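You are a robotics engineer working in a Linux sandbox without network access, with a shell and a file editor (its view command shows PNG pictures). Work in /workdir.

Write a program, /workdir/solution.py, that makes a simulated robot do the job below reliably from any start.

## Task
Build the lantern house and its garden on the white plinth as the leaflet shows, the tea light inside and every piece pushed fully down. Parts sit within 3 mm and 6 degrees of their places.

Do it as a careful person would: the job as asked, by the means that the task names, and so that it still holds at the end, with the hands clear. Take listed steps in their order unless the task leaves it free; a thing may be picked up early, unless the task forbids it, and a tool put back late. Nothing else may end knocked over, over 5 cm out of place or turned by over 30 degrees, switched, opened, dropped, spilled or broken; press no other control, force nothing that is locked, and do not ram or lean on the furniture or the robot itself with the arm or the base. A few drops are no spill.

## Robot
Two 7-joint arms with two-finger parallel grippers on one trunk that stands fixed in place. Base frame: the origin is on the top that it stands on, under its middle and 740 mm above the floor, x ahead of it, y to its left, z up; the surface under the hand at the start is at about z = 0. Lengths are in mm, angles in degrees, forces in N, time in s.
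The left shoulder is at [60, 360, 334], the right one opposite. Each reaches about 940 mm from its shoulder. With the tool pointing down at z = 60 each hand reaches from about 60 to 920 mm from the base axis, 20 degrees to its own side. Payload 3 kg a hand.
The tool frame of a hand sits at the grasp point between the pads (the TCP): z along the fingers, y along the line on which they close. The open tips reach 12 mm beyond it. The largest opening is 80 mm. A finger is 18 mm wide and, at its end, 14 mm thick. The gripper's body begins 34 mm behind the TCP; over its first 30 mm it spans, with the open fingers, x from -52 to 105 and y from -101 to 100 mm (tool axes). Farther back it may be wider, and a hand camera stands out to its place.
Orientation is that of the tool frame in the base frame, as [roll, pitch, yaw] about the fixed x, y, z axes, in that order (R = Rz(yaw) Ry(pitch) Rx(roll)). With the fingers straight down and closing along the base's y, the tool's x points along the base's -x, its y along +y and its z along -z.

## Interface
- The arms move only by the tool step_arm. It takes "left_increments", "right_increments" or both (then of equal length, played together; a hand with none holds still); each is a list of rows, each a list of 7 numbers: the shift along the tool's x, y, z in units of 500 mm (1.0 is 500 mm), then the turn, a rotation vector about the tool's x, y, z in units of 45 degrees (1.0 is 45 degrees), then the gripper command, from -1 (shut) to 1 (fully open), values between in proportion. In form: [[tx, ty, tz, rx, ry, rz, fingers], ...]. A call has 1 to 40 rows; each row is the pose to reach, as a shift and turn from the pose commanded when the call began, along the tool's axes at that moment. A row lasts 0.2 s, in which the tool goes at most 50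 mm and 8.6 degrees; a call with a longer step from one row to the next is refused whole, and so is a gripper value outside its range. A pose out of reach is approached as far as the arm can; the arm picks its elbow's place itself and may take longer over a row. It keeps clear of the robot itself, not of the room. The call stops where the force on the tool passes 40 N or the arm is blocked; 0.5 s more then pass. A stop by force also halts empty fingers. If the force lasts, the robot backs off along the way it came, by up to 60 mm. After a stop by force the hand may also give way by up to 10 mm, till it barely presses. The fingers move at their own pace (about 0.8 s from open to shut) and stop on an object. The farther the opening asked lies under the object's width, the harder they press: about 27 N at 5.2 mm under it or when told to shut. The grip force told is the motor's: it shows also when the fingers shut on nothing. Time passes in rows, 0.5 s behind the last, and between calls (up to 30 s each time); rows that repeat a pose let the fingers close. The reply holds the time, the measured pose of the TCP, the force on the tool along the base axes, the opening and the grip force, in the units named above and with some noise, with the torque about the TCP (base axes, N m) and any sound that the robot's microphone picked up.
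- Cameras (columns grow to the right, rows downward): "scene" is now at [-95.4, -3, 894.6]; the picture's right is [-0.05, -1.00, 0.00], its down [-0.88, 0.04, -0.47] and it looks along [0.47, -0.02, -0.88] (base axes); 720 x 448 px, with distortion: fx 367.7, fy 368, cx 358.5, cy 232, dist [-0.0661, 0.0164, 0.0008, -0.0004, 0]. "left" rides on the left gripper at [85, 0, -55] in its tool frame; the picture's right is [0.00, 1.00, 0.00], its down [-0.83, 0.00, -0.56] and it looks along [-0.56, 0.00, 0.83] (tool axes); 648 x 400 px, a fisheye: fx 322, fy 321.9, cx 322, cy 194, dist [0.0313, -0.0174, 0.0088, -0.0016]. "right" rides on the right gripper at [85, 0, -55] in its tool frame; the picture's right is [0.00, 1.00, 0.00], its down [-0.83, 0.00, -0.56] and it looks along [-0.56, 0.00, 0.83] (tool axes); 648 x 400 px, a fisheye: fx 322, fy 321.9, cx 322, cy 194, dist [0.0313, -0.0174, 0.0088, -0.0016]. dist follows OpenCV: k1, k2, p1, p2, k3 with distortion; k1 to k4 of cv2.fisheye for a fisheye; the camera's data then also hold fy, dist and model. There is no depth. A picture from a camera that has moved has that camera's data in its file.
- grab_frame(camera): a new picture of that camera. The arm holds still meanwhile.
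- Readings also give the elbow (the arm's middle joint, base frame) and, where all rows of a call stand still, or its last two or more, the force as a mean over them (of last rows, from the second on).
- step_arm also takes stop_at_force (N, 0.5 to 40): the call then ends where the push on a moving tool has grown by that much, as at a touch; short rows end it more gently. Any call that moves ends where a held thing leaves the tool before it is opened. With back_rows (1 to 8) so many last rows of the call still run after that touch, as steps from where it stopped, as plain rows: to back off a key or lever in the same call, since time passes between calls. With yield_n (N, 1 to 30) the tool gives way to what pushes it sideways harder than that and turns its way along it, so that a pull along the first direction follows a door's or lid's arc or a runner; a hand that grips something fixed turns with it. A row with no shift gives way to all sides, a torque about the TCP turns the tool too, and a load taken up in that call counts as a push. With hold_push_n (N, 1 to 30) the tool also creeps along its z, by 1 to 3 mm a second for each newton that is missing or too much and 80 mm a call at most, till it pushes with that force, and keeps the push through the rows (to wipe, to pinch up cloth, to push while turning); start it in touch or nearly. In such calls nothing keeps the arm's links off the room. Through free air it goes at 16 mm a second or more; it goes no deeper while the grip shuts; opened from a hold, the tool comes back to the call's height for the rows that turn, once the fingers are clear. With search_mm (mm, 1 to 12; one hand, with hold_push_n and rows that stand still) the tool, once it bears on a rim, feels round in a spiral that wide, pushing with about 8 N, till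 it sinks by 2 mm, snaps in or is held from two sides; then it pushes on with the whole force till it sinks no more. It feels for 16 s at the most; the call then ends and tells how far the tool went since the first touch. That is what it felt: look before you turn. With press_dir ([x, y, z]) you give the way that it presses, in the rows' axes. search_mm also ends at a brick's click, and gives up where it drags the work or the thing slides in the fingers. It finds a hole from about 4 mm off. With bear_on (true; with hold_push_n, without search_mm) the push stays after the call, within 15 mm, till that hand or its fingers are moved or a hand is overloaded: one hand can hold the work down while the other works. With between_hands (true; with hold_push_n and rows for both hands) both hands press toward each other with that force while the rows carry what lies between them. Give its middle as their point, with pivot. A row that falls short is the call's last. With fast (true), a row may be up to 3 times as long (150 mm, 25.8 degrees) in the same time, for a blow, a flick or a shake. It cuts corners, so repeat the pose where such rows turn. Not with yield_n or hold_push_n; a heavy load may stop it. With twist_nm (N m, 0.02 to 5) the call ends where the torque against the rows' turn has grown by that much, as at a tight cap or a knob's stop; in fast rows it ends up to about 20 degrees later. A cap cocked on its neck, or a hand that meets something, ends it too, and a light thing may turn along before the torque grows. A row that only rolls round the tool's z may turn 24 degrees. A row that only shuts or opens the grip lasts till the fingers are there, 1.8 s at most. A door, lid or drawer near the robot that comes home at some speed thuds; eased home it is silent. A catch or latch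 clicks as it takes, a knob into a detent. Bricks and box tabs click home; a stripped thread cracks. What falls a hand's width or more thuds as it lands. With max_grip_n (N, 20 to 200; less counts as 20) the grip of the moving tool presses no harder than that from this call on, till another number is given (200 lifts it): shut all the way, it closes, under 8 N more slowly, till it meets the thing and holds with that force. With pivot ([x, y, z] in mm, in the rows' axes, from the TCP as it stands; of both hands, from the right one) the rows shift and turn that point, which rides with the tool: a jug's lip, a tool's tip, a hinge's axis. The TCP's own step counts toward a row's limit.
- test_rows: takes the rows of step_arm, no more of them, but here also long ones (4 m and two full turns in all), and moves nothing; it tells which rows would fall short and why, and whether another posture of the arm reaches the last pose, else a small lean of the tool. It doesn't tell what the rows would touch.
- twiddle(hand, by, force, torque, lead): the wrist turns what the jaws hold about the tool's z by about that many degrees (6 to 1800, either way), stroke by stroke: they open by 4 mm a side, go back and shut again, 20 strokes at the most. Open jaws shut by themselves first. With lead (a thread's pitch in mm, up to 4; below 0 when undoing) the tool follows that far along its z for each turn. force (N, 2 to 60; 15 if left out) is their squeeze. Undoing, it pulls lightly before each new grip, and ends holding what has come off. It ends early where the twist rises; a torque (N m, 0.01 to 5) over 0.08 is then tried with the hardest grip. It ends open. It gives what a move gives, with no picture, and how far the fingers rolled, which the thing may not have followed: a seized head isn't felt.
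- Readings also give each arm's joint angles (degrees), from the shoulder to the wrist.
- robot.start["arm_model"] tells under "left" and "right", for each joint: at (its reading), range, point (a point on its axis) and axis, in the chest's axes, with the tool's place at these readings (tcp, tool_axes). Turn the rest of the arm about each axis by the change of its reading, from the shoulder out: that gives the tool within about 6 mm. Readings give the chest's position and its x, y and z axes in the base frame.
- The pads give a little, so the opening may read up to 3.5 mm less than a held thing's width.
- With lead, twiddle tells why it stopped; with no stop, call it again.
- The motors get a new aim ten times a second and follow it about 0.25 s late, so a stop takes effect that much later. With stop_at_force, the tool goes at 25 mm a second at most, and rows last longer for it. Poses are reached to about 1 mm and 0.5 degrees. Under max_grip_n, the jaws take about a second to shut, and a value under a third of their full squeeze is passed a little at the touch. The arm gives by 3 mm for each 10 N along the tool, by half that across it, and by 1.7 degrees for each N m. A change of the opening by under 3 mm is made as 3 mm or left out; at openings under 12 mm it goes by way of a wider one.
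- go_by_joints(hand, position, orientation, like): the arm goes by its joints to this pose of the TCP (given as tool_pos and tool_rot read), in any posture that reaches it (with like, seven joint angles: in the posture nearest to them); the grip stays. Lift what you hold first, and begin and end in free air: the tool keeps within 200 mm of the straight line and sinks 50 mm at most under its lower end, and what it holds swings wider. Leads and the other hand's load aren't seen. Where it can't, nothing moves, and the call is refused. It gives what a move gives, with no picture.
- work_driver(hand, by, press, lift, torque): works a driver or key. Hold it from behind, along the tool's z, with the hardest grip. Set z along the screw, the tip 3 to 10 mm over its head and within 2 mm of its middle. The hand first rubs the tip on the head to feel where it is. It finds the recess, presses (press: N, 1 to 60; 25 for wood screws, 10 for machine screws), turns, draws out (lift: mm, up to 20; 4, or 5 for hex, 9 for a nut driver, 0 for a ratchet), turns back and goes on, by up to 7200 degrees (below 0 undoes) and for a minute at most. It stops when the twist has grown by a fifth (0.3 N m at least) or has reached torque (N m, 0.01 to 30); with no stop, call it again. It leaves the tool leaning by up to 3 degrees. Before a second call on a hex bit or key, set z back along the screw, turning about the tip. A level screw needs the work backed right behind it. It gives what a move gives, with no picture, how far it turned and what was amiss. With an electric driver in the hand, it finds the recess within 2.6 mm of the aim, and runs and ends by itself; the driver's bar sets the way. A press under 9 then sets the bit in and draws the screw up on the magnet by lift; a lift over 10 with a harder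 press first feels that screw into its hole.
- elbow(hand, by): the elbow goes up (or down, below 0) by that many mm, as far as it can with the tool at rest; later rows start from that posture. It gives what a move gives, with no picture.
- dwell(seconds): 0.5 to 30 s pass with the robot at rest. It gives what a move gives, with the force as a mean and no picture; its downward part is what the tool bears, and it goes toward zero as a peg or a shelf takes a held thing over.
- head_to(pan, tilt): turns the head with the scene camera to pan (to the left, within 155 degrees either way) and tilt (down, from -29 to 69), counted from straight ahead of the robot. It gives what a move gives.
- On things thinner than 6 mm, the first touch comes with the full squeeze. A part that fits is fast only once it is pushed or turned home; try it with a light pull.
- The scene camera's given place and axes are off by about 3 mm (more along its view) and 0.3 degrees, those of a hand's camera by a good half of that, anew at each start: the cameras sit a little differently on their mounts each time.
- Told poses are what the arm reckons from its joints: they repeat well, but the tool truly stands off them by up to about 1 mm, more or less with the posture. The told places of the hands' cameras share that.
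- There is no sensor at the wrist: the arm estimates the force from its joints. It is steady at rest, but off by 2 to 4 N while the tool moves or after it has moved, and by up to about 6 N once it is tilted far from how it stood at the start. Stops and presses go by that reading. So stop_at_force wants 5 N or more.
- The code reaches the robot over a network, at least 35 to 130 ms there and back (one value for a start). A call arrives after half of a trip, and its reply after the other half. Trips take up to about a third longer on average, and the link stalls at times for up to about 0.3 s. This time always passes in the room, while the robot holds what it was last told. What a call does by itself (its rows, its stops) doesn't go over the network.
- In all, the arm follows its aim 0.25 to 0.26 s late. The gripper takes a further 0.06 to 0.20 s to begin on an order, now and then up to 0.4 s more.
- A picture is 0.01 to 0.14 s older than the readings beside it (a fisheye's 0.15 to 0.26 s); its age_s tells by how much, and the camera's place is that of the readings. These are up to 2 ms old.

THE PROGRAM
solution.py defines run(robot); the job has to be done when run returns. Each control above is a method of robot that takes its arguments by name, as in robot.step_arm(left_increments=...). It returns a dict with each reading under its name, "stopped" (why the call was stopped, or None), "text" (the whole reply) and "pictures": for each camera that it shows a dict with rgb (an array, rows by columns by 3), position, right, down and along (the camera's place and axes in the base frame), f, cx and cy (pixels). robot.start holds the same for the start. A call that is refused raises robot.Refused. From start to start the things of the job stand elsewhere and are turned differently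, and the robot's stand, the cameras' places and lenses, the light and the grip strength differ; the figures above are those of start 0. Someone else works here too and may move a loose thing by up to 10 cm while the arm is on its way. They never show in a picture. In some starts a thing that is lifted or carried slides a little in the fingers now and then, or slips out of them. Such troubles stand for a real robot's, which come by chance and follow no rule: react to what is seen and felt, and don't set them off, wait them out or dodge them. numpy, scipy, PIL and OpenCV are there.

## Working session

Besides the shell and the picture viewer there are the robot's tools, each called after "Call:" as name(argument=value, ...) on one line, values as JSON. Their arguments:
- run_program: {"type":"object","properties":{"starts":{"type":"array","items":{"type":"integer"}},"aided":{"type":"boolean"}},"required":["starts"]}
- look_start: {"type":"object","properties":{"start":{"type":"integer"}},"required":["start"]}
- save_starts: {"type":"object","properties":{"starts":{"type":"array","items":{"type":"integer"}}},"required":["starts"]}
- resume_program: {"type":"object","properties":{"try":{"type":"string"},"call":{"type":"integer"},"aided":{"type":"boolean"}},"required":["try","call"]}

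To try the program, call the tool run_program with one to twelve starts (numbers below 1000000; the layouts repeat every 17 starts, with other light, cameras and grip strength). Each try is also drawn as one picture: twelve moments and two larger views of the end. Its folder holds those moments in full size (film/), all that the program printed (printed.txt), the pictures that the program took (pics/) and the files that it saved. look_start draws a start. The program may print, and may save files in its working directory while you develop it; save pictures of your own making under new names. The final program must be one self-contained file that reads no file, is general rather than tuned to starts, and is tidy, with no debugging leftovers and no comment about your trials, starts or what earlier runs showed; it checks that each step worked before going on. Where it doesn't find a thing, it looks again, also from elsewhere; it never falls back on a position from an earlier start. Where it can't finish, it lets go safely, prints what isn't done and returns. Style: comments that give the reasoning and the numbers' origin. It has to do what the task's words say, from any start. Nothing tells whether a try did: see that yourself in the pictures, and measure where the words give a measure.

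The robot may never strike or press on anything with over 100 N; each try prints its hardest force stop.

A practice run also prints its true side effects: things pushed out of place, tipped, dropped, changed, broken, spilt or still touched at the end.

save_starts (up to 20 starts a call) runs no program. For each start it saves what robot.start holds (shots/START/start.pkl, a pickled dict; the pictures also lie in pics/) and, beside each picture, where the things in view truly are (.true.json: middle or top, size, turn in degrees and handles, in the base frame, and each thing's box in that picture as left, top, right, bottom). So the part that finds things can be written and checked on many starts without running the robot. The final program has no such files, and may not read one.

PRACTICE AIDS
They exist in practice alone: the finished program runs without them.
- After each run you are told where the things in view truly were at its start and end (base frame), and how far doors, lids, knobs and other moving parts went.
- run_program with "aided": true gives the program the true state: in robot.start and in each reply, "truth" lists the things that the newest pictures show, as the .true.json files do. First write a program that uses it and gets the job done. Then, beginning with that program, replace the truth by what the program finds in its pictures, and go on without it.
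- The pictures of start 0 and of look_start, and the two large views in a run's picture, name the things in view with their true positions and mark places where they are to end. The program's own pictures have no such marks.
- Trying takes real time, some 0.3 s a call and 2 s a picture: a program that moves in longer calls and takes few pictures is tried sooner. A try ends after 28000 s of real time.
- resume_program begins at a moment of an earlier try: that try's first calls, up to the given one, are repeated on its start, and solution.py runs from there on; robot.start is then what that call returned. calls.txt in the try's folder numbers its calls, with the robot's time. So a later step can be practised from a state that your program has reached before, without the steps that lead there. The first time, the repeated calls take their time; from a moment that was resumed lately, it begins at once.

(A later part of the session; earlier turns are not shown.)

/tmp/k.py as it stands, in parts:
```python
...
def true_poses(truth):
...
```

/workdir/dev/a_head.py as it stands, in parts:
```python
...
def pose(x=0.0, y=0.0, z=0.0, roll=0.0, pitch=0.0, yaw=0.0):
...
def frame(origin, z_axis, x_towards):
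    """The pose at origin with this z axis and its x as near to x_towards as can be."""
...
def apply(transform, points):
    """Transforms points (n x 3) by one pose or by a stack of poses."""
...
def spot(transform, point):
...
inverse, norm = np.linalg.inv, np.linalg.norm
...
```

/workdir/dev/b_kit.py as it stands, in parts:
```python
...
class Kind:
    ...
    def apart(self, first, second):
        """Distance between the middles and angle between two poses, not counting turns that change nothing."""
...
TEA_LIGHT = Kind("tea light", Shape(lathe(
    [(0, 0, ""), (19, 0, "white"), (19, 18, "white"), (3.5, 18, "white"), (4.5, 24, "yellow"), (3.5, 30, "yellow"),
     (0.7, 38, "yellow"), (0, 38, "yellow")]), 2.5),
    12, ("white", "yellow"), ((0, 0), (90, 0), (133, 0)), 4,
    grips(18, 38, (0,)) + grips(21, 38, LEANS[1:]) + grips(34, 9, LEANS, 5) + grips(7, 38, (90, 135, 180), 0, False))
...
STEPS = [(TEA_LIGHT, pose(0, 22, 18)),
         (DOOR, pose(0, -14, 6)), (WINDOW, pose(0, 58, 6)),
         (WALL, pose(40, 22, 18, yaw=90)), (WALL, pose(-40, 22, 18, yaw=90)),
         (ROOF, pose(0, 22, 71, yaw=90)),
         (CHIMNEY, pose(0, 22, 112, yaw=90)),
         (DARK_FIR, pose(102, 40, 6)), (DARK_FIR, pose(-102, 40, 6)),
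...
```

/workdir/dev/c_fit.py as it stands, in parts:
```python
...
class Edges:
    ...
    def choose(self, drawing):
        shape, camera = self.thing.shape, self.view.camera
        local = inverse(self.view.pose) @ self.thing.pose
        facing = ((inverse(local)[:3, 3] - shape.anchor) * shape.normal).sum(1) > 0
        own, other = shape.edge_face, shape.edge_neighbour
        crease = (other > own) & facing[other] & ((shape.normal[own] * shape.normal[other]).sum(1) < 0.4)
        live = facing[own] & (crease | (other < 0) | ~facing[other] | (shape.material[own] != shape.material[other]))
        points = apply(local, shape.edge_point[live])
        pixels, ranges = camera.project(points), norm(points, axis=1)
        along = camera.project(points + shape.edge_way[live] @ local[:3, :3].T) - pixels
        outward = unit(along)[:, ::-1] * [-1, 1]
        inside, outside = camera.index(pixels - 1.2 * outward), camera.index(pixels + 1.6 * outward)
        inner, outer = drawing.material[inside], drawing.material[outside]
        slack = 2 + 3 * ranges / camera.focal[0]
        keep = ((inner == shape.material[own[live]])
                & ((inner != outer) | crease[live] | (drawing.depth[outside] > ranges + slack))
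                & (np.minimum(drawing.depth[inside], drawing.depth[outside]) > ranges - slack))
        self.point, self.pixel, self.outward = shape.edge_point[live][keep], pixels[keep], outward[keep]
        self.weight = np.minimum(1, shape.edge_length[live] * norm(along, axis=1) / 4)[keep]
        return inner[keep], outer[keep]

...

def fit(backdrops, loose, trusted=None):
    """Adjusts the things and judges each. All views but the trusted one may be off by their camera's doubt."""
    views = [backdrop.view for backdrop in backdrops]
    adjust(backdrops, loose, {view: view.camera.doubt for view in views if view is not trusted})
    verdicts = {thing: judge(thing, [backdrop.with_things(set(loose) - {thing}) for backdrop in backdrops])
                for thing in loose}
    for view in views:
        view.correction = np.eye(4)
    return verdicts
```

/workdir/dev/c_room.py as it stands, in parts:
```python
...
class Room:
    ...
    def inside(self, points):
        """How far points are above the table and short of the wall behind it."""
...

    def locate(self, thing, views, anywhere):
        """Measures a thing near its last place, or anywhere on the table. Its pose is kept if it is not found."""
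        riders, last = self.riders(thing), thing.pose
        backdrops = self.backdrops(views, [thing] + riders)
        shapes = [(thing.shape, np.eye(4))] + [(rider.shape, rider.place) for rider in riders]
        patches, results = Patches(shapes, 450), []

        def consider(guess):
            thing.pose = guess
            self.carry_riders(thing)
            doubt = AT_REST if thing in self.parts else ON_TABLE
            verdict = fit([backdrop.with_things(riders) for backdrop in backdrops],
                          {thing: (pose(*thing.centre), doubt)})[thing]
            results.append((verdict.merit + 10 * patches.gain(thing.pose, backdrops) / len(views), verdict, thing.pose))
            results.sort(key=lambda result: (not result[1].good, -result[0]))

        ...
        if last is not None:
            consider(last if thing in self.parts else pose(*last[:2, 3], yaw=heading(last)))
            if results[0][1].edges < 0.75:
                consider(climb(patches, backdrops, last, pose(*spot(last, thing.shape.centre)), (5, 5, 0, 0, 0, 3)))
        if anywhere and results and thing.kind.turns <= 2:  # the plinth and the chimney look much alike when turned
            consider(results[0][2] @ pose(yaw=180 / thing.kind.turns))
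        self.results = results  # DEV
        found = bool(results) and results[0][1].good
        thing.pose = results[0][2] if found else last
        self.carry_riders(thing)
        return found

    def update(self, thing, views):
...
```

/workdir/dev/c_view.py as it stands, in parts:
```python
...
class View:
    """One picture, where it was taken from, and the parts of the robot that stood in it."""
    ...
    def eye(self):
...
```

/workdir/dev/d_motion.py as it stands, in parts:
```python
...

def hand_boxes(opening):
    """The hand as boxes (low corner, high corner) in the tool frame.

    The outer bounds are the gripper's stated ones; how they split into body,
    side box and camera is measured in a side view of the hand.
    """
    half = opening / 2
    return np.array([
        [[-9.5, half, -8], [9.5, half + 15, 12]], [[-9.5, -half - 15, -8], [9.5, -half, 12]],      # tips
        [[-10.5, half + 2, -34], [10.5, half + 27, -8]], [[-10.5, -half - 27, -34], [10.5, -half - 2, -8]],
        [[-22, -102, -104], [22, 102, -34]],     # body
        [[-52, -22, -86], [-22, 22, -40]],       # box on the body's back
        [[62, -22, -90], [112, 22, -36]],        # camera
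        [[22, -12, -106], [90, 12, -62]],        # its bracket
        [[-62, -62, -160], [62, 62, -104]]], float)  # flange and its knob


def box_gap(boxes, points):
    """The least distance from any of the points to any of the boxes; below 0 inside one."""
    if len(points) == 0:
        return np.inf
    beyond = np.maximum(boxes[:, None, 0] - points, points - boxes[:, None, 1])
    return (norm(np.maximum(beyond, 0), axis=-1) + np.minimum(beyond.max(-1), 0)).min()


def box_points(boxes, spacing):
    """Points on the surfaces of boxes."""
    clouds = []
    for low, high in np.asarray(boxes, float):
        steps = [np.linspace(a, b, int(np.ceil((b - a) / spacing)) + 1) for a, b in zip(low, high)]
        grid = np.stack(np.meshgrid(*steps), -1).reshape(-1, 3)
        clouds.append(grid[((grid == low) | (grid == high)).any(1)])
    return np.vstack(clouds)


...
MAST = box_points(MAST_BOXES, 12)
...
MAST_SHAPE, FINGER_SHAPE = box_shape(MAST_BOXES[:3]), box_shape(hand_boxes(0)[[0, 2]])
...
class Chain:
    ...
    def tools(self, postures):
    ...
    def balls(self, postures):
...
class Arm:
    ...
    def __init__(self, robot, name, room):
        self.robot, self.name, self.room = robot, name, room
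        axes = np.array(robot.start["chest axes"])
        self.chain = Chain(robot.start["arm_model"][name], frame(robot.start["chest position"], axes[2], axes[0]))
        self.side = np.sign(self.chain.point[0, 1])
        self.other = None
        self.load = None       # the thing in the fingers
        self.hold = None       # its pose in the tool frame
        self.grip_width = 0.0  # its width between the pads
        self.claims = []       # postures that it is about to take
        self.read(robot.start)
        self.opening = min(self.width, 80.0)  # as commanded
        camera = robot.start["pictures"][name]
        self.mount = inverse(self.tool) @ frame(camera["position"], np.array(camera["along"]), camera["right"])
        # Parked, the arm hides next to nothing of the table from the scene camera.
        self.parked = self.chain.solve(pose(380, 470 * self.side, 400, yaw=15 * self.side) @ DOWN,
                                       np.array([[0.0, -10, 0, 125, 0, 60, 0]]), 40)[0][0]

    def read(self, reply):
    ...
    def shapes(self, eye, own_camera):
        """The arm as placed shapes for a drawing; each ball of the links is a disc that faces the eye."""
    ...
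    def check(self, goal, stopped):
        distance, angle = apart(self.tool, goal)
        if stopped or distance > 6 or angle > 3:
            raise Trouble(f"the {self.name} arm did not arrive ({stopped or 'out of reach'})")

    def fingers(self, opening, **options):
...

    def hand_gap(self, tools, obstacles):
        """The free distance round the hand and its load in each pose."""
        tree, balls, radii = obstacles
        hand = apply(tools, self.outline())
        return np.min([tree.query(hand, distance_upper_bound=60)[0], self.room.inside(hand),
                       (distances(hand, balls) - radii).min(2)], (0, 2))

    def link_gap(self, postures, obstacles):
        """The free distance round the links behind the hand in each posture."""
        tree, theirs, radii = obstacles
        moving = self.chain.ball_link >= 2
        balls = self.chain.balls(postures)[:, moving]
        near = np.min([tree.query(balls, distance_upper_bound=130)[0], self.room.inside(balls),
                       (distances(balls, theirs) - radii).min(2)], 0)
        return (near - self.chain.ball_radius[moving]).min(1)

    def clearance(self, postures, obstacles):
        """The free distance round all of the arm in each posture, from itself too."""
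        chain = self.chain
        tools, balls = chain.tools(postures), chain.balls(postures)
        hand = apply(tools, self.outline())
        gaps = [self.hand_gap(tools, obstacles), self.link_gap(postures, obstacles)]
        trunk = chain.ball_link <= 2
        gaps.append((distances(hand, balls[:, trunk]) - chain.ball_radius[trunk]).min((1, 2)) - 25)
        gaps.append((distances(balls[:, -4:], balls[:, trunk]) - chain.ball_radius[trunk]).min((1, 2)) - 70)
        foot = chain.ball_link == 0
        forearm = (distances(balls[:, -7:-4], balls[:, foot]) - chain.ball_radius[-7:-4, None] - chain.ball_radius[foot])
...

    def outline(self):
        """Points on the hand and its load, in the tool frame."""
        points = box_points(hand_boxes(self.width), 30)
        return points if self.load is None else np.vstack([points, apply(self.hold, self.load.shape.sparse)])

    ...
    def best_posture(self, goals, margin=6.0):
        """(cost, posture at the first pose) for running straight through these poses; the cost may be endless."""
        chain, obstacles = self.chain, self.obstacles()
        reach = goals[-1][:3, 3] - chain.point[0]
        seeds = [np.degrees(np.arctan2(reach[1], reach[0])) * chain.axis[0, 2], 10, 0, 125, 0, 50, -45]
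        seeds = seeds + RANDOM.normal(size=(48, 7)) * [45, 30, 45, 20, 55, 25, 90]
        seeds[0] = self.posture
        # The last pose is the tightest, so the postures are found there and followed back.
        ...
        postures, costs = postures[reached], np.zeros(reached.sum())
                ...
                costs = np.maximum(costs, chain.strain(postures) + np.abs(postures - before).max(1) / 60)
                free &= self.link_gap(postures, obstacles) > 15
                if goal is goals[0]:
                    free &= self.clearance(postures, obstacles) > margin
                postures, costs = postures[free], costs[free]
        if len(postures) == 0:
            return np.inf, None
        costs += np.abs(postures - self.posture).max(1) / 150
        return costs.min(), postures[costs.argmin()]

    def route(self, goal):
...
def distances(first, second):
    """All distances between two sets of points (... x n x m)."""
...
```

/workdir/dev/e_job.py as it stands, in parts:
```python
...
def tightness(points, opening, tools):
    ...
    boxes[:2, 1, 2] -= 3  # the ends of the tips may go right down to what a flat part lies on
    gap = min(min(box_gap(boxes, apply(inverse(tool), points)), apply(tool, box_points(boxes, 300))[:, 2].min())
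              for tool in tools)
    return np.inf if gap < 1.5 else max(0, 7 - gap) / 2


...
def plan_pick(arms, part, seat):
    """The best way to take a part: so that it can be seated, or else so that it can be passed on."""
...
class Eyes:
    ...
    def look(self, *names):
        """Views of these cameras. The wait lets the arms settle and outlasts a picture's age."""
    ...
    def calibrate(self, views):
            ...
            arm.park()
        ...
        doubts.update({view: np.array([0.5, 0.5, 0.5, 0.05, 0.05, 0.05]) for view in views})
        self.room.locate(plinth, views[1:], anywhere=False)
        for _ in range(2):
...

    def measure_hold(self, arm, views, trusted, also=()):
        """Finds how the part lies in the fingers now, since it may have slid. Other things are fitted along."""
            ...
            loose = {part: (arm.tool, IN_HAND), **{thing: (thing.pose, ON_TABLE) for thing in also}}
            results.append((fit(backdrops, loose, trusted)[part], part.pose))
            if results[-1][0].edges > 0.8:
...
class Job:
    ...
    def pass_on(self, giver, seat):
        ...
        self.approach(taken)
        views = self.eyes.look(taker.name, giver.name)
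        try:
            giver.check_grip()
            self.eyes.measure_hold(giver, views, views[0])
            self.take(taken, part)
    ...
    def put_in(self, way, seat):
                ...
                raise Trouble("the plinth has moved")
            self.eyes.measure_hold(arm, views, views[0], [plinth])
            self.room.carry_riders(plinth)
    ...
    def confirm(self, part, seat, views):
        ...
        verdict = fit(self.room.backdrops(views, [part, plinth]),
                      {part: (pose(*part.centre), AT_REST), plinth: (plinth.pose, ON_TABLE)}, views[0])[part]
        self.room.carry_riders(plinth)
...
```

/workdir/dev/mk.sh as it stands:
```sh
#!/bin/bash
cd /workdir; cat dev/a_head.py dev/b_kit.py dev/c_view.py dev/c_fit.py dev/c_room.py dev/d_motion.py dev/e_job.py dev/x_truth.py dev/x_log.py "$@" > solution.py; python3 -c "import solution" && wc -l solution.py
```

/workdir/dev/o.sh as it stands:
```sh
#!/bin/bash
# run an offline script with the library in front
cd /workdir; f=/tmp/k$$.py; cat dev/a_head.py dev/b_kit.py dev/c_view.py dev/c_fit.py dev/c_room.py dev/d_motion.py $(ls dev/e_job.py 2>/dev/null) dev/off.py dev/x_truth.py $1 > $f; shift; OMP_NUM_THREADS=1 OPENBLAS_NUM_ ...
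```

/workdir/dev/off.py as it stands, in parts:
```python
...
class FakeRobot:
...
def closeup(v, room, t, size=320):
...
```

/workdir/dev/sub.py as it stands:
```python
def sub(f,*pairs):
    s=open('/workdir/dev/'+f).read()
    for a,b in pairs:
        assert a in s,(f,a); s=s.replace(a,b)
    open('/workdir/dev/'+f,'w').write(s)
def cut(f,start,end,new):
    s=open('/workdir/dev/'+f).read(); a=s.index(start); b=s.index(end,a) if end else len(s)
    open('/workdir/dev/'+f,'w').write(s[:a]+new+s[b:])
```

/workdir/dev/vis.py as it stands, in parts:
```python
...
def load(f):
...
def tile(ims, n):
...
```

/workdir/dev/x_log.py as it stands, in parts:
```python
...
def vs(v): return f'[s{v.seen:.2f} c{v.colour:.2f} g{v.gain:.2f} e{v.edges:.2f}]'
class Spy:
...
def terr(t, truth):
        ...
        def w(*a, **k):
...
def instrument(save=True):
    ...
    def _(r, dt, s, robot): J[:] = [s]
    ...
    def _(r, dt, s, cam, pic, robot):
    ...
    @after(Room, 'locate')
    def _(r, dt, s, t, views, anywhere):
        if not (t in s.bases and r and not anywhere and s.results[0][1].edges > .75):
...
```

```bash
cd /workdir; cut -c1-230 runs/016_start8/log.txt; echo; cut -c1-230 runs/016_start0/log.txt | head -40; ls runs/016_start8 | head -50 | tr '\n' ' '
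```

```text
  locate* plinth [7] True [s0.95 c0.90 g0.82 e0.97] [349.5  30.9  11. ] yaw -86 lean 0 TRUE d [-2.5 -2.1  0. ] tilt 0 dyaw 0.5 [7.6 6.4 6.3] 0.7s
  locate* house parts board [7] True [s0.57 c0.98 g0.95 e0.88] [376.5 349.4  10. ] yaw 0 lean 0 TRUE d [-3.5 -0.6 -0. ] tilt 0 dyaw 0.0 [6.7 5.3 4.9] 0.6s
  locate* garden parts board [7] True [s0.85 c0.80 g0.77 e0.83] [ 379.8 -264.2   10. ] yaw -0 lean 0  [6.3 5.7 5.6] 0.8s
  locate* leaflet [7] True [s1.00 c0.90 g0.38 e0.98] [608.1  40.1 129.4] yaw 0 lean 0  [6.6 2.2 2. ] 0.4s
  calib [array([-0.7, -1. ,  5.3,  0.8, -1.1,  0.4]), array([ 1.1, -0. ,  1.6, -1.6,  0. ,  0.4]), array([-0.9, -1. ,  0.8,  1.8, -0.3, -0.8])] TRUE d [0.2 0.5 0. ] tilt 0 dyaw 0.4
  locate* roof [29] True [s0.87 c0.81 g0.62 e0.81] [ 439.  -209.8   43.8] yaw 180 lean 1 TRUE d [-1.   0.2  2.8] tilt 0 dyaw -0.1 [5.6 4.6 4.6] 0.6s
  AID used for roof
  locate* snowman [29] False [s0.85 c0.73 g0.48 e0.32] lost  [3.3 2.6 2.3] 1.0s
  AID used for snowman
  locate* chimney [29] True [s0.68 c0.72 g0.39 e0.85] [ 344.8 -215.2   31.4] yaw 5 lean 5 TRUE d [-2.2  1.8  1.4] tilt 0 dyaw -5.2 [4.9 4.8 4.5] 0.6s
  AID used for chimney
  locate* tea light [29] False [s0.86 c1.00 g0.92 e0.30] lost  [4.7 4.5 4.4] 0.8s
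  AID used for tea light
== #29 tea light t=50.1 cpu=9
  locate* tea light [34, 37] True [s0.93 c0.78 g0.35 e0.80] [273.9 260.8  26. ] yaw -22 lean 2 TRUE d [-0.1  2.8 -1. ] tilt 0 [4.8 4.7 2.8] 1.5s
  AID used for tea light
  plan 4.3 ('right', 38, 58, 15, 2) 19.5s
  locate tea light [34, 37, 44] True [s0.95 c0.62 g0.04 e0.81] [273.6 260.   25.9] yaw -31 lean 1 TRUE d [-0.4  2.  -1.1] tilt 0 [3.7] 0.1s
  AID used for tea light
Trying again, as the tea light has moved.
== #44 tea light t=99.6 cpu=34
  locate* tea light [51, 54] True [s0.92 c0.77 g0.42 e0.83] [274.  260.4  25.9] yaw 152 lean 1 TRUE d [ 0.   2.4 -1.1] tilt 0 [5.1 5.  2.9] 1.1s
  AID used for tea light
  plan 4.3 ('right', 38, 58, 15, 2) 20.8s
  locate tea light [51, 54, 61] True [s0.94 c0.62 g0.08 e0.84] [273.5 259.8  26. ] yaw 148 lean 0 TRUE d [-0.5  1.8 -1. ] tilt 0 [3.9] 0.1s
  AID used for tea light
Trying again, as the tea light has moved.
== #61 tea light t=152.4 cpu=60
  locate* tea light [68, 71] True [s0.91 c0.68 g0.30 e0.76] [274.3 259.6  27.1] yaw 65 lean 1 TRUE d [0.3 1.6 0.1] tilt 0 [4.3 4.2 3.2] 1.4s
  plan 4.3 ('right', 38, 58, 0, 3) 20.1s
  locate tea light [68, 71, 78] True [s0.92 c0.64 g0.15 e0.78] [274.1 259.5  26.4] yaw 63 lean 0 TRUE d [ 0.1  1.5 -0.6] tilt 0 [4.] 0.1s
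  #81 take w 35.9 [s0.93 c0.57 g-0.09 e0.72]
Traceback (most recent call last):
  File "solution.py", line 1886, in run
    try: globals().get('experiment', real_run)(spy)
         ~~~~~~~~~~~~~~~~~~~~~~~~~~~~~~~~~~~~~^^^^^
  File "solution.py", line 1906, in experiment
    real_run(robot)
    ~~~~~~~~^^^^^^^
  File "solution.py", line 1769, in run
    job.build()
    ~~~~~~~~~^^
  File "solution.py", line 1576, in build
    self.persist(lambda: self.step(*self.open_steps()[0]), 8)
    ~~~~~~~~~~~~^^^^^^^^^^^^^^^^^^^^^^^^^^^^^^^^^^^^^^^^^^^^^
  File "solution.py", line 1567, in persist
    return action()
  File "solution.py", line 1576, in <lambda>
    self.persist(lambda: self.step(*self.open_steps()[0]), 8)
                         ~~~~~~~~~^^^^^^^^^^^^^^^^^^^^^^^
  File "solution.py", line 1879, in stp
    return f3(s, kind, seat)
  File "solution.py", line 1591, in step
    self.put_in(way, seat)
    ~~~~~~~~~~~^^^^^^^^^^^
  File "solution.py", line 1681, in put_in
    cameras = [arm.name] + [arm.other.name] * watched
                           ~~~~~~~~~~~~~~~~~^~~~~~~~~
TypeError: can't multiply sequence by non-int of type 'numpy.bool'


  locate* plinth [7] True [s0.98 c0.89 g0.78 e0.98] [408.2  43.2  11. ] yaw -89 lean 0 TRUE d [-0.8  3.2  0. ] tilt 0 dyaw 0.5 [7.5 6.2 6.2] 0.8s
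  locate* house parts board [7] True [s0.62 c0.99 g0.95 e0.85] [377.8 354.1  10. ] yaw 0 lean 0 TRUE d [-2.2  4.1 -0. ] tilt 0 dyaw 0.4 [6.7 5.2 4.5] 0.8s
  locate* garden parts board [7] True [s0.82 c0.81 g0.79 e0.85] [ 382.5 -258.9   10. ] yaw 0 lean 0  [6.3 5.4 5.3] 0.8s
  locate* leaflet [7] True [s1.00 c0.94 g0.41 e0.98] [618.6  54.2 129.4] yaw 0 lean 0  [6.9 6.8 2.7] 0.4s
  calib [array([ 0.2, -0.1,  0.8,  0.6,  0.7,  2.7]), array([ 0.8, -1.6,  2.7, -0. ,  0.6,  0.3]), array([-0.4, -0.2, -0.5, -2.4,  1.2, -0.1])] TRUE d [0.9 1.  0. ] tilt 0 dyaw 0.1
  locate* garden parts board [32] True [s0.83 c0.81 g0.78 e0.83] [ 387. -261.   10.] yaw 0 lean 0  [6.3 6.2 5.6] 0.8s
  locate* leaflet [32] True [s1.00 c0.93 g0.41 e0.96] [612.7  48.5 135.9] yaw -0 lean 0 TRUE d [3.1 3.5 0. ] tilt 0 dyaw -0.1 [6.6 6.5 2.7] 0.5s
  locate* roof [32] True [s0.90 c0.84 g0.67 e0.76] [ 430.4 -199.8   41.9] yaw -40 lean 0 TRUE d [1.4 0.2 0.9] tilt 0 dyaw 0.4 [5.7 4.2 4.2] 0.7s
  locate* snowman [32] True [s0.50 c0.50 g0.16 e0.79] [ 318.1 -135.4   42.3] yaw -47 lean 7 TRUE d [1.1 1.6 0.3] tilt 0 [3.8 3.1 1.7] 1.1s
  AID used for snowman
  locate* chimney [32] True [s0.62 c0.77 g0.50 e0.87] [ 314.4 -251.    30.3] yaw -87 lean 1 TRUE d [0.4 1.  0.3] tilt 0 dyaw -8.7 [5.  5.  4.1] 0.6s
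  AID used for chimney
  locate* tea light [32] True [s0.83 c0.80 g0.62 e0.84] [175.6 247.8  22.4] yaw -105 lean 12 TRUE d [ 0.6 -1.2  3.4] tilt 0 [5.7 4.7 4.6] 0.8s
  AID used for tea light
== #32 tea light t=52.8 cpu=11
  locate* garden parts board [34] True [s0.62 c0.98 g0.97 e0.87] [ 385.7 -261.3   10. ] yaw 0 lean 0  [6.8 6.6 5.7] 0.8s
  locate* tea light [37, 40] True [s0.92 c0.84 g0.66 e0.90] [174.8 250.2  18. ] yaw -111 lean 2 TRUE d [-0.2  1.2 -1. ] tilt 0 [6.1 6.  2.9] 1.1s
  plan 4.2 ('right', 38, 58, 15, 2) 12.0s
  locate tea light [37, 40, 47] True [s0.93 c0.86 g0.70 e0.83] [174.9 250.8  17.7] yaw -112 lean 1 TRUE d [-0.1  1.8 -1.3] tilt 0 [5.9] 0.1s
  AID used for tea light
Trying again, as the tea light has moved.
== #47 tea light t=98.5 cpu=30
  locate* garden parts board [51] True [s0.68 c0.99 g0.99 e0.86] [ 385.8 -262.1   10. ] yaw 0 lean 0  [6.8 6.5 5.8] 0.8s
  locate* tea light [54, 57] True [s0.92 c0.84 g0.66 e0.90] [174.7 250.1  17.9] yaw 44 lean 2 TRUE d [-0.3  1.1 -1.1] tilt 0 [6.1 6.1 2.8] 1.1s
  plan 4.2 ('right', 38, 58, 15, 2) 12.3s
  locate tea light [54, 57, 64] True [s0.93 c0.86 g0.70 e0.83] [174.7 250.8  17.9] yaw 41 lean 1 TRUE d [-0.3  1.8 -1.1] tilt 0 [5.9] 0.1s
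  AID used for tea light
Trying again, as the tea light has moved.
== #64 tea light t=144.9 cpu=50
  locate* garden parts board [68] True [s0.66 c0.99 g0.98 e0.86] [ 385.4 -262.6   10. ] yaw 0 lean 0  [6.9 6.7 5.7] 0.8s
  locate* tea light [71, 74] True [s0.92 c0.84 g0.68 e0.84] [174.7 249.8  18.1] yaw 107 lean 1 TRUE d [-0.3  0.8 -0.9] tilt 0 [5.9 5.8 2.9] 1.1s
  plan 4.1 ('right', 38, 58, 15, 2) 12.6s
    #78 REFUSED go_by_joints: it found no way there; nothing moved
REFUSED right [ 20.7  -1.8   9.2 127.8  -1.4  55.7  42.7] [ 56.   36.7  20.5 110.7   3.1  35.5  83.7] [ -9.4 -40.7  -7.8 145.5  -5.3  75.    0.9]
    #80 REFUSED go_by_joints: it found no way there; nothing moved
REFUSED right [ 38.1  17.6  15.2 119.    0.5  46.   63.6] [ 56.   36.7  20.5 110.7   3.1  35.5  83.7] [ -9.4 -40.7  -7.7 145.5  -5.3  75.    1. ]
    #82 REFUSED go_by_joints: it found no way there; nothing moved
REFUSED right [ 46.5  27.2  18.5 114.8   1.   41.   74.4] [ 56.   36.7  20.5 110.7   3.1  35.5  83.7] [ -9.4 -40.7  -7.7 145.5  -5.3  75.1   1. ]
Trying again, as the right arm did not arrive (out of reach).
== #83 tea light t=190.6 cpu=70
calls.txt film film.png log.txt pics printed.txt s0029.pkl s0044.pkl s0061.pkl solution.py start.pkl v0007.pkl v0010.pkl v0013.pkl v0016.pkl v0020.pkl v0023.pkl v0026.pkl v0029.pkl v0031.pkl v0034.pkl v0037.pkl v0044.pkl v0048.pkl v0051.pkl v0054.pkl v0061.pkl v0065.pkl v0068.pkl v0071.pkl v0078.pkl 
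```

```bash
cd /workdir; cat >> dev/off.py <<'EOF'

def restore(job, s):
    things = job.room.bases + job.room.parts
    for t, (p, b, pl, h) in zip(things, s['things']):
        t.pose, t.base, t.place, t.held = p, None if b is None else things[b], pl, h
        if b == 0: t.place = min((st for _, st in STEPS), key=lambda st: np.abs(st - pl).max())
    job.room.wall, job.room.floor = s['wall'], s['floor']; job.room.table = np.unpackbits(s['table']).reshape(job.room.table.shape) > 0
    for k, v in s['cams'].items(): c = job.eyes.cameras[k]; c.correction, c.doubt, c.gains = v
    for a, (l, *v) in zip(job.arms, s['arms']): a.load = None if l is None else things[l]; a.hold, a.grip_width, a.opening, a.mount = v
    for a in job.arms: a.read(s['reply'])
JOBS = {}
def rdir(run): return run if '/' in run else glob.glob(f'/workdir/runs/{run}')[0]
def loadjob(run):
    if run not in JOBS: JOBS[run] = Job(FakeRobot(pickle.load(open(rdir(run) + '/start.pkl', 'rb'))))
    return JOBS[run]
def loadv(run, *ns):
    job = loadjob(run); out = []
    for n in ns:
        r = pickle.load(open(f'{rdir(run)}/v{n:04d}.pkl', 'rb')); restore(job, r['state']); p = r['picture']
        v = View(job.eyes.cameras[r['name']], p, [s for a in job.arms for s in a.shapes(p['position'], a.name == r['name'])] + [(MAST_SHAPE, np.eye(4))])
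        v.truth, v.n, v.raw = r['truth'], n, p['rgb']; out.append(v)
    return job, out
def loads(run, n):
    job = loadjob(run); restore(job, pickle.load(open(f'{rdir(run)}/s{n:04d}.pkl', 'rb'))); return job
def part(job, kind, i=0): return [t for t in job.room.parts if t.kind is kind][i]
def truepose(t, truth):
    c = [x for x in true_poses(truth) if x[0] is t.kind]
    return min(c, key=lambda x: 0 if t.pose is None else norm(x[3] - t.centre))[1]
EOF
cat > /tmp/a.py <<'EOF'
ims=[]
for run,ns in (('016_start8',(34,37,44,78)),('016_start0',(37,40,47))):
    job,V=loadv(run,*ns); t=part(job,TEA_LIGHT); t.pose=truepose(t,V[0].truth)
    for v in V: ims.append(closeup(v,job.room,t,400)[0])
cv2.imwrite('/tmp/a.png',tile(ims,4))
EOF
dev/o.sh /tmp/a.py
```

```text
(no output)
```

View /tmp/a.png

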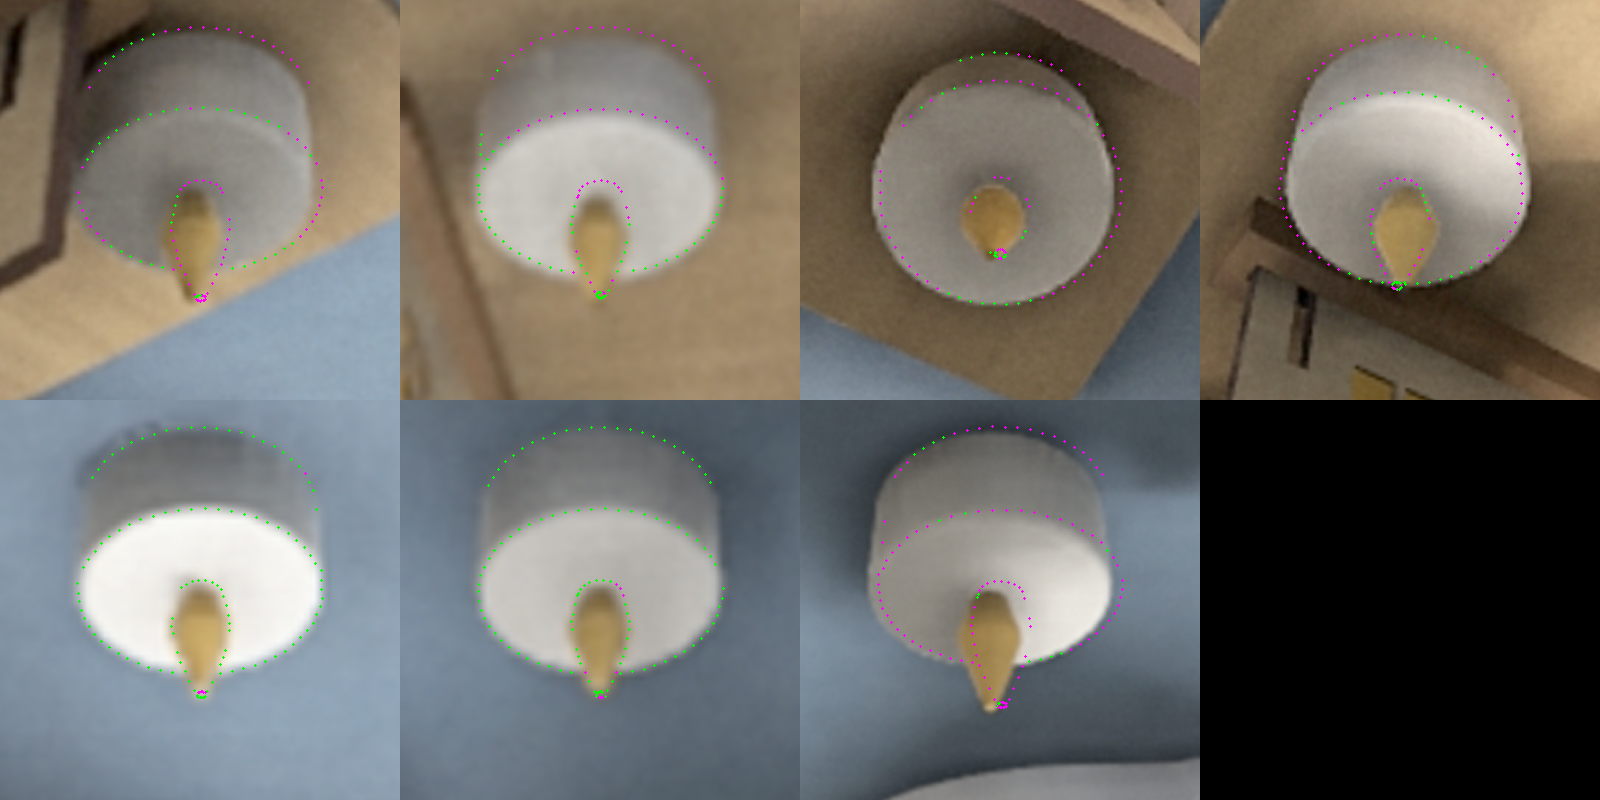

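```bash
cd /workdir; cat > /tmp/a.py <<'EOF'
job,V=loadv('016_start0',74)
L,R=job.arms; L.posture=np.array([-9.4,-40.7,-7.8,145.5,-5.3,75.,0.9]); R.width=58
def rep(q):
    T=R.chain.tools(q)[0]; print(T[:3,3], Rotation.from_matrix(T[:3,:3]).as_euler('xyz',True))
    hand=apply(T,box_points(hand_boxes(58),8)); B=L.chain.balls(L.posture)[0]
    d=distances(hand,B)-L.chain.ball_radius; i,j=np.unravel_index(d.argmin(),d.shape); print(' hand',d.min(),spot(inverse(T),hand[i]),hand[i],j)
    d=distances(R.chain.balls(q)[0],B)-L.chain.ball_radius-R.chain.ball_radius[:,None]; print(' balls',d.min(),np.unravel_index(d.argmin(),d.shape))
    d=distances(R.chain.balls(q)[0],MAST)-R.chain.ball_radius[:,None]; print(' mast',d.min(),np.unravel_index(d.argmin(),d.shape)[0], distances(hand,MAST).min())
rep(np.array([56.,36.7,20.5,110.7,3.1,35.5,83.7]))
job,V=loadv('016_start0',47); rep(R.posture); print(R.posture)
job=loads('016_start0',83); rep(R.posture); print(R.posture, R.reply['text'])
EOF
dev/o.sh /tmp/a.py; sed -n 78,84p runs/016_start0/calls.txt | cut -c1-300
```

```text
[187.76 247.    73.4 ] [-179.84  -13.92  166.56]
 hand 9.509936029162489 [112.  22. -36.] [ 95.57 291.75 135.23] 1
 balls 15.792666820899484 (np.int64(16), np.int64(4))
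 mast 87.45485730469443 11 124.10411109341936
[183.12 240.22  73.  ] [179.45  13.53 -51.59]
 hand 54.9425750811119 [-52.  22. -40.] [140.61 259.03 124.26] 1
 balls 37.41380532818857 (np.int64(16), np.int64(4))
 mast 60.73249014315398 14 111.31591136902136
[ 60.   33.2  17.1 118.7   5.5  21.9 -59.6]
[196.34 244.42  78.52] [179.76 -13.77 166.93]
 hand 18.00216448929271 [112.  22. -36.] [103.69 288.36 140.23] 1
 balls 20.437960138803703 (np.int64(16), np.int64(4))
 mast 91.57021250261977 11 126.98596150777853
[ 54.8  36.   20.9 111.1   2.8  35.7  82.9] time: 190.6
left_tool_pos: [380.1, 470.4, 399.9]
left_tool_rot: [-180.0, 0.0, -165.2]
left_contact_force: [1.1, -0.9, 0.3]
left_wrist_torque: [0.19, 0.14, -0.08]
left_width: 80.0
left_finger_force: 0.0
left_joint angles: [-9.4, -40.7, -7.8, 145.5, -5.3, 75.1, 0.9]
left_elbow: [-84.1, 348.1, 627.0]
right_tool_pos: [196.8, 244.0, 77.8]
right_tool_rot: [179.8, -13.7, 166.9]
right_contact_force: [0.0, -0.4, -1.4]
right_wrist_torque: [0.04, 0.04, -0.02]
right_width: 58.0
right_finger_force: 0.0
right_joint angles: [54.8, 36.0, 20.9, 111.1, 2.8, 35.7, 82.9]
right_elbow: [179.0, -140.0, 544.0]
right hand out of reach, approached as far as the arm can: row 8 (row 8: the arm would meet the robot's body; short by 10.0 mm and 0.0 degrees)
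right joints allow a turn about the tool's z of: [0.0, -30.0]
chest position: [-0.1, 0.1, 334.0]
chest axes: [[1.0, 0.0, 0.0], [0.0, 1.0, 0.0], [0.0, 0.0, 1.0]]
head pan, tilt: [0.0, 62.9]
78 187.0 s go_by_joints
79 188.2 s go_by_joints
80 190.6 s step_arm
81 192.5 s go_by_joints
82 195.2 s go_by_joints
83 196.3 s dwell
84 196.4 s grab_frame
```

```bash
cd /workdir; cat > /tmp/e.py <<'EOF'
from sub import *
sub('b_kit.py',('''(19, 18, "white"), (3.5, 18, "white"), (4.5, 24, "yellow"), (3.5, 30, "yellow"),
     (0.7, 38, "yellow"), (0, 38, "yellow")]''','''(19, 18, "white"), (2.5, 18, "white"), (4.5, 25, "yellow"), (3.3, 31, "yellow"),
     (1, 38, "yellow"), (0, 38, "yellow")]'''))
sub('c_fit.py',('''                & (np.minimum(drawing.depth[inside], drawing.depth[outside]) > ranges - slack))''',
'''                & (np.minimum(drawing.depth[inside] + 4, drawing.depth[outside]) > ranges - slack))'''))
sub('c_room.py',('def locate(self, thing, views, anywhere):','def locate(self, thing, views, anywhere=False):'),
('''        """Measures a thing near its last place, or anywhere on the table. Its pose is kept if it is not found."""''',
'''        """Measures a thing near its last place, or anywhere on the table. Its pose is kept if it is not found.

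        Where the views disagree, the last one is trusted.
        """'''),
('''{thing: (pose(*thing.centre), doubt)})[thing]''','''{thing: (pose(*thing.centre), doubt)}, views[-1])[thing]'''),
('''        thing.pose = results[0][2] if found else last
''','''        thing.pose = results[0][2] if found else last
        if found and thing.kind.turns > 2:  # a round part that lies is gripped from its x side
            thing.pose = frame(thing.pose[:3, 3], thing.pose[:3, 2], [0.05, 0, 1])
'''))
sub('c_fit.py',('def fit(backdrops, loose, trusted=None):','def fit(backdrops, loose):'),
('All views but the trusted one may','All views but the last may'),
('for view in views if view is not trusted}','for view in views[:-1]}'))
sub('c_room.py',('doubt)}, views[-1])[thing]','doubt)})[thing]'))
cut('d_motion.py','    def hand_gap(','    def outline(','''    def hand_gap(self, tools, obstacles):
        """The free distance round the hand and its load in each pose."""
        tree, balls, radii = obstacles
        hand = apply(tools, self.outline())
        return np.min([tree.query(hand, distance_upper_bound=60)[0], self.room.inside(hand),
                       (distances(hand, balls) - radii).min(2) - KEEP_OFF], (0, 2))

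    def body_gap(self, postures, obstacles):
        """The free distance round the links in each posture, and between the hand and the robot itself."""
        chain, (tree, theirs, their_radii) = self.chain, obstacles
        balls, radii = chain.balls(postures), chain.ball_radius
        hand = apply(chain.tools(postures), self.outline())
        moving, trunk, foot = chain.ball_link >= 2, chain.ball_link <= 2, chain.ball_link == 0
        near = np.min([tree.query(balls[:, moving], distance_upper_bound=130)[0], self.room.inside(balls[:, moving]),
                       (distances(balls[:, moving], theirs) - their_radii).min(2)], 0) - radii[moving]
        # The forearm passes close by the arm's own foot in many good postures, so that gap counts fourfold.
        forearm = distances(balls[:, -7:-4], balls[:, foot]) - radii[-7:-4, None] - radii[foot]
        return np.min([near.min(1) - KEEP_OFF / 2, 4 * (forearm.min((1, 2)) - 4),
                       (distances(hand, theirs) - their_radii).min((1, 2)) - KEEP_OFF,
                       (distances(hand, balls[:, trunk]) - radii[trunk]).min((1, 2)) - KEEP_OFF,
                       (distances(balls[:, -4:], balls[:, trunk]) - radii[trunk]).min((1, 2)) - 50 - KEEP_OFF], 0)

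    def clearance(self, postures, obstacles):
        return np.minimum(self.hand_gap(self.chain.tools(postures), obstacles), self.body_gap(postures, obstacles))

''')
sub('d_motion.py',('''                free &= self.link_gap(postures, obstacles) > 15
                if goal is goals[0]:
                    free &= self.clearance(postures, obstacles) > margin
''','''                free &= self.body_gap(postures, obstacles) > (margin if goal is goals[0] else 5)
'''),
('''        reach = goals[-1][:3, 3] - chain.point[0]
''','''        if self.hand_gap(goals[0][None], obstacles)[0] < margin:
            return np.inf, None
        reach = goals[-1][:3, 3] - chain.point[0]
'''),
('''        costs += np.abs(postures - self.posture).max(1) / 150
''','''        costs += np.abs(postures - self.posture).max(1) / 150
        costs += 4 * sum(max(apart(goal, missed)) < 25 for goal in goals for missed in self.missed)
'''),
('''        self.claims = []       # postures that it is about to take
''','''        self.claims = []       # postures that it is about to take
        self.missed = []       # poses that it has failed to reach; later plans shun them
'''),
('''angle > 3:
''','''angle > 3:
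            self.missed.append(goal)
'''),
('''def hand_boxes(opening):''','''KEEP_OFF = 22  # the robot halts a hand about 18 mm short of the balls that stand for its links here


def hand_boxes(opening):'''))
sub('e_job.py',('cameras = [arm.name] + [arm.other.name] * watched','cameras = [arm.other.name, arm.name] if watched else [arm.name]'),
(', anywhere=False',''),
('def measure_hold(self, arm, views, trusted, also=()):','def measure_hold(self, arm, views, also=()):'),
('fit(backdrops, loose, trusted)','fit(backdrops, loose)'),
('self.eyes.look(taker.name, giver.name)','self.eyes.look(giver.name, taker.name)'),
('measure_hold(giver, views, views[0])','measure_hold(giver, views)'),
('measure_hold(arm, views, views[0], [plinth])','measure_hold(arm, views, [plinth])'),
('ON_TABLE)}, views[0])[part]','ON_TABLE)})[part]'))
sub('x_log.py',('def _(r, dt, s, t, views, anywhere):','def _(r, dt, s, t, views, anywhere=False):'))
EOF
PYTHONPATH=dev python3 /tmp/e.py; cat > /tmp/a.py <<'EOF'
import cProfile,pstats
job,V=loadv('016_start8',34,37); t=part(job,TEA_LIGHT); print(job.room.locate(t,V,True), vs(job.room.results[0][1]), terr(t,V[0].truth))
cProfile.run('w=plan_pick(job.arms,t,STEPS[0][1])','/tmp/prof'); print(w.cost,w.arm.name)
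pstats.Stats('/tmp/prof').sort_stats('cumtime').print_stats(22)
EOF
dev/o.sh /tmp/a.py | cut -c1-150
```

```text
True [s0.92 c0.78 g0.37 e0.87] d [ 0.9   2.72 -0.99] tilt 0.9/0
4.2331044460301195 right
Thu Dec 24 09:10:00 2026    /tmp/prof

         2915372 function calls (2913248 primitive calls) in 26.119 seconds

   Ordered by: cumulative time
   List reduced from 194 to 22 due to restriction <22>

   ncalls  tottime  percall  cumtime  percall filename:lineno(function)
        1    0.000    0.000   26.119   26.119 {built-in method builtins.exec}
        1    0.000    0.000   26.119   26.119 <string>:1(<module>)
        1    0.000    0.000   26.119   26.119 /tmp/k3389.py:1368(plan_pick)
 2383/259    0.004    0.000   23.763    0.092 {built-in method builtins.min}
      324    0.003    0.000   23.761    0.073 /tmp/k3389.py:1287(tightness)
     2160    0.026    0.000   23.751    0.011 /tmp/k3389.py:1291(<genexpr>)
       18    0.006    0.000   23.222    1.290 /tmp/k3389.py:1296(way_to_take)
      432    0.002    0.000   22.547    0.052 /tmp/k3389.py:1305(<genexpr>)
     1836    4.575    0.002   21.432    0.012 /tmp/k3389.py:910(box_gap)
    40451   16.382    0.000   16.382    0.000 {method 'reduce' of 'numpy.ufunc' objects}
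     5426    0.013    0.000   11.589    0.002 {method 'max' of 'numpy.ndarray' objects}
        3    0.002    0.001    2.895    0.965 /tmp/k3389.py:1316(way_to_seat)
     2142    0.454    0.000    2.124    0.001 /tmp/k3389.py:918(box_points)
       52    0.007    0.000    1.863    0.036 /tmp/k3389.py:1160(best_posture)
      148    0.355    0.002    1.147    0.008 /tmp/k3389.py:986(solve)
       98    0.093    0.001    0.436    0.004 /tmp/k3389.py:1130(body_gap)
```

```bash
cd /workdir; cat > /tmp/e.py <<'EOF'
from sub import *
cut('d_motion.py','def box_gap(','def box_points(','''def box_gap(boxes, points, enough=15):
    """The least distance from any of the points to any of the boxes, counted up to what is enough."""
    points = np.ascontiguousarray(points.T)
    low, high = boxes[:, 0, :, None], boxes[:, 1, :, None]
    points = np.compress(((points > low.min(0) - enough) & (points < high.max(0) + enough)).all(0), points, 1)
    beyond = np.maximum(np.maximum(low - points, points - high), 0)
    return np.sqrt((beyond ** 2).sum(1).min(initial=enough ** 2))


''')
sub('e_job.py',('''    gap = min(min(box_gap(boxes, apply(inverse(tool), points)), apply(tool, box_points(boxes, 300))[:, 2].min())
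              for tool in tools)
''','''    gap = min(box_gap(boxes, np.vstack(apply(inverse(tools), points))),
              apply(np.array(tools), box_points(boxes, 300))[..., 2].min())
'''))
EOF
PYTHONPATH=dev python3 /tmp/e.py; dev/o.sh /tmp/a.py | cut -c1-150 | head -20; dev/mk.sh
```

```text
True [s0.92 c0.78 g0.37 e0.87] d [ 0.9   2.72 -0.99] tilt 0.9/0
4.2331044460301195 right
Thu Dec 24 09:10:17 2026    /tmp/prof

         1296344 function calls (1296056 primitive calls) in 3.115 seconds

   Ordered by: cumulative time
   List reduced from 198 to 22 due to restriction <22>

   ncalls  tottime  percall  cumtime  percall filename:lineno(function)
        1    0.000    0.000    3.115    3.115 {built-in method builtins.exec}
        1    0.000    0.000    3.115    3.115 <string>:1(<module>)
        1    0.000    0.000    3.115    3.115 /tmp/k3412.py:1369(plan_pick)
       52    0.007    0.000    1.773    0.034 /tmp/k3412.py:1161(best_posture)
        3    0.002    0.001    1.649    0.550 /tmp/k3412.py:1317(way_to_seat)
       18    0.005    0.000    1.464    0.081 /tmp/k3412.py:1297(way_to_take)
      148    0.341    0.002    1.097    0.007 /tmp/k3412.py:987(solve)
      324    0.007    0.000    0.880    0.003 /tmp/k3412.py:1288(tightness)
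  547/259    0.001    0.000    0.821    0.003 {built-in method builtins.min}
      432    0.001    0.000    0.820    0.002 /tmp/k3412.py:1306(<genexpr>)
1897 solution.py
```

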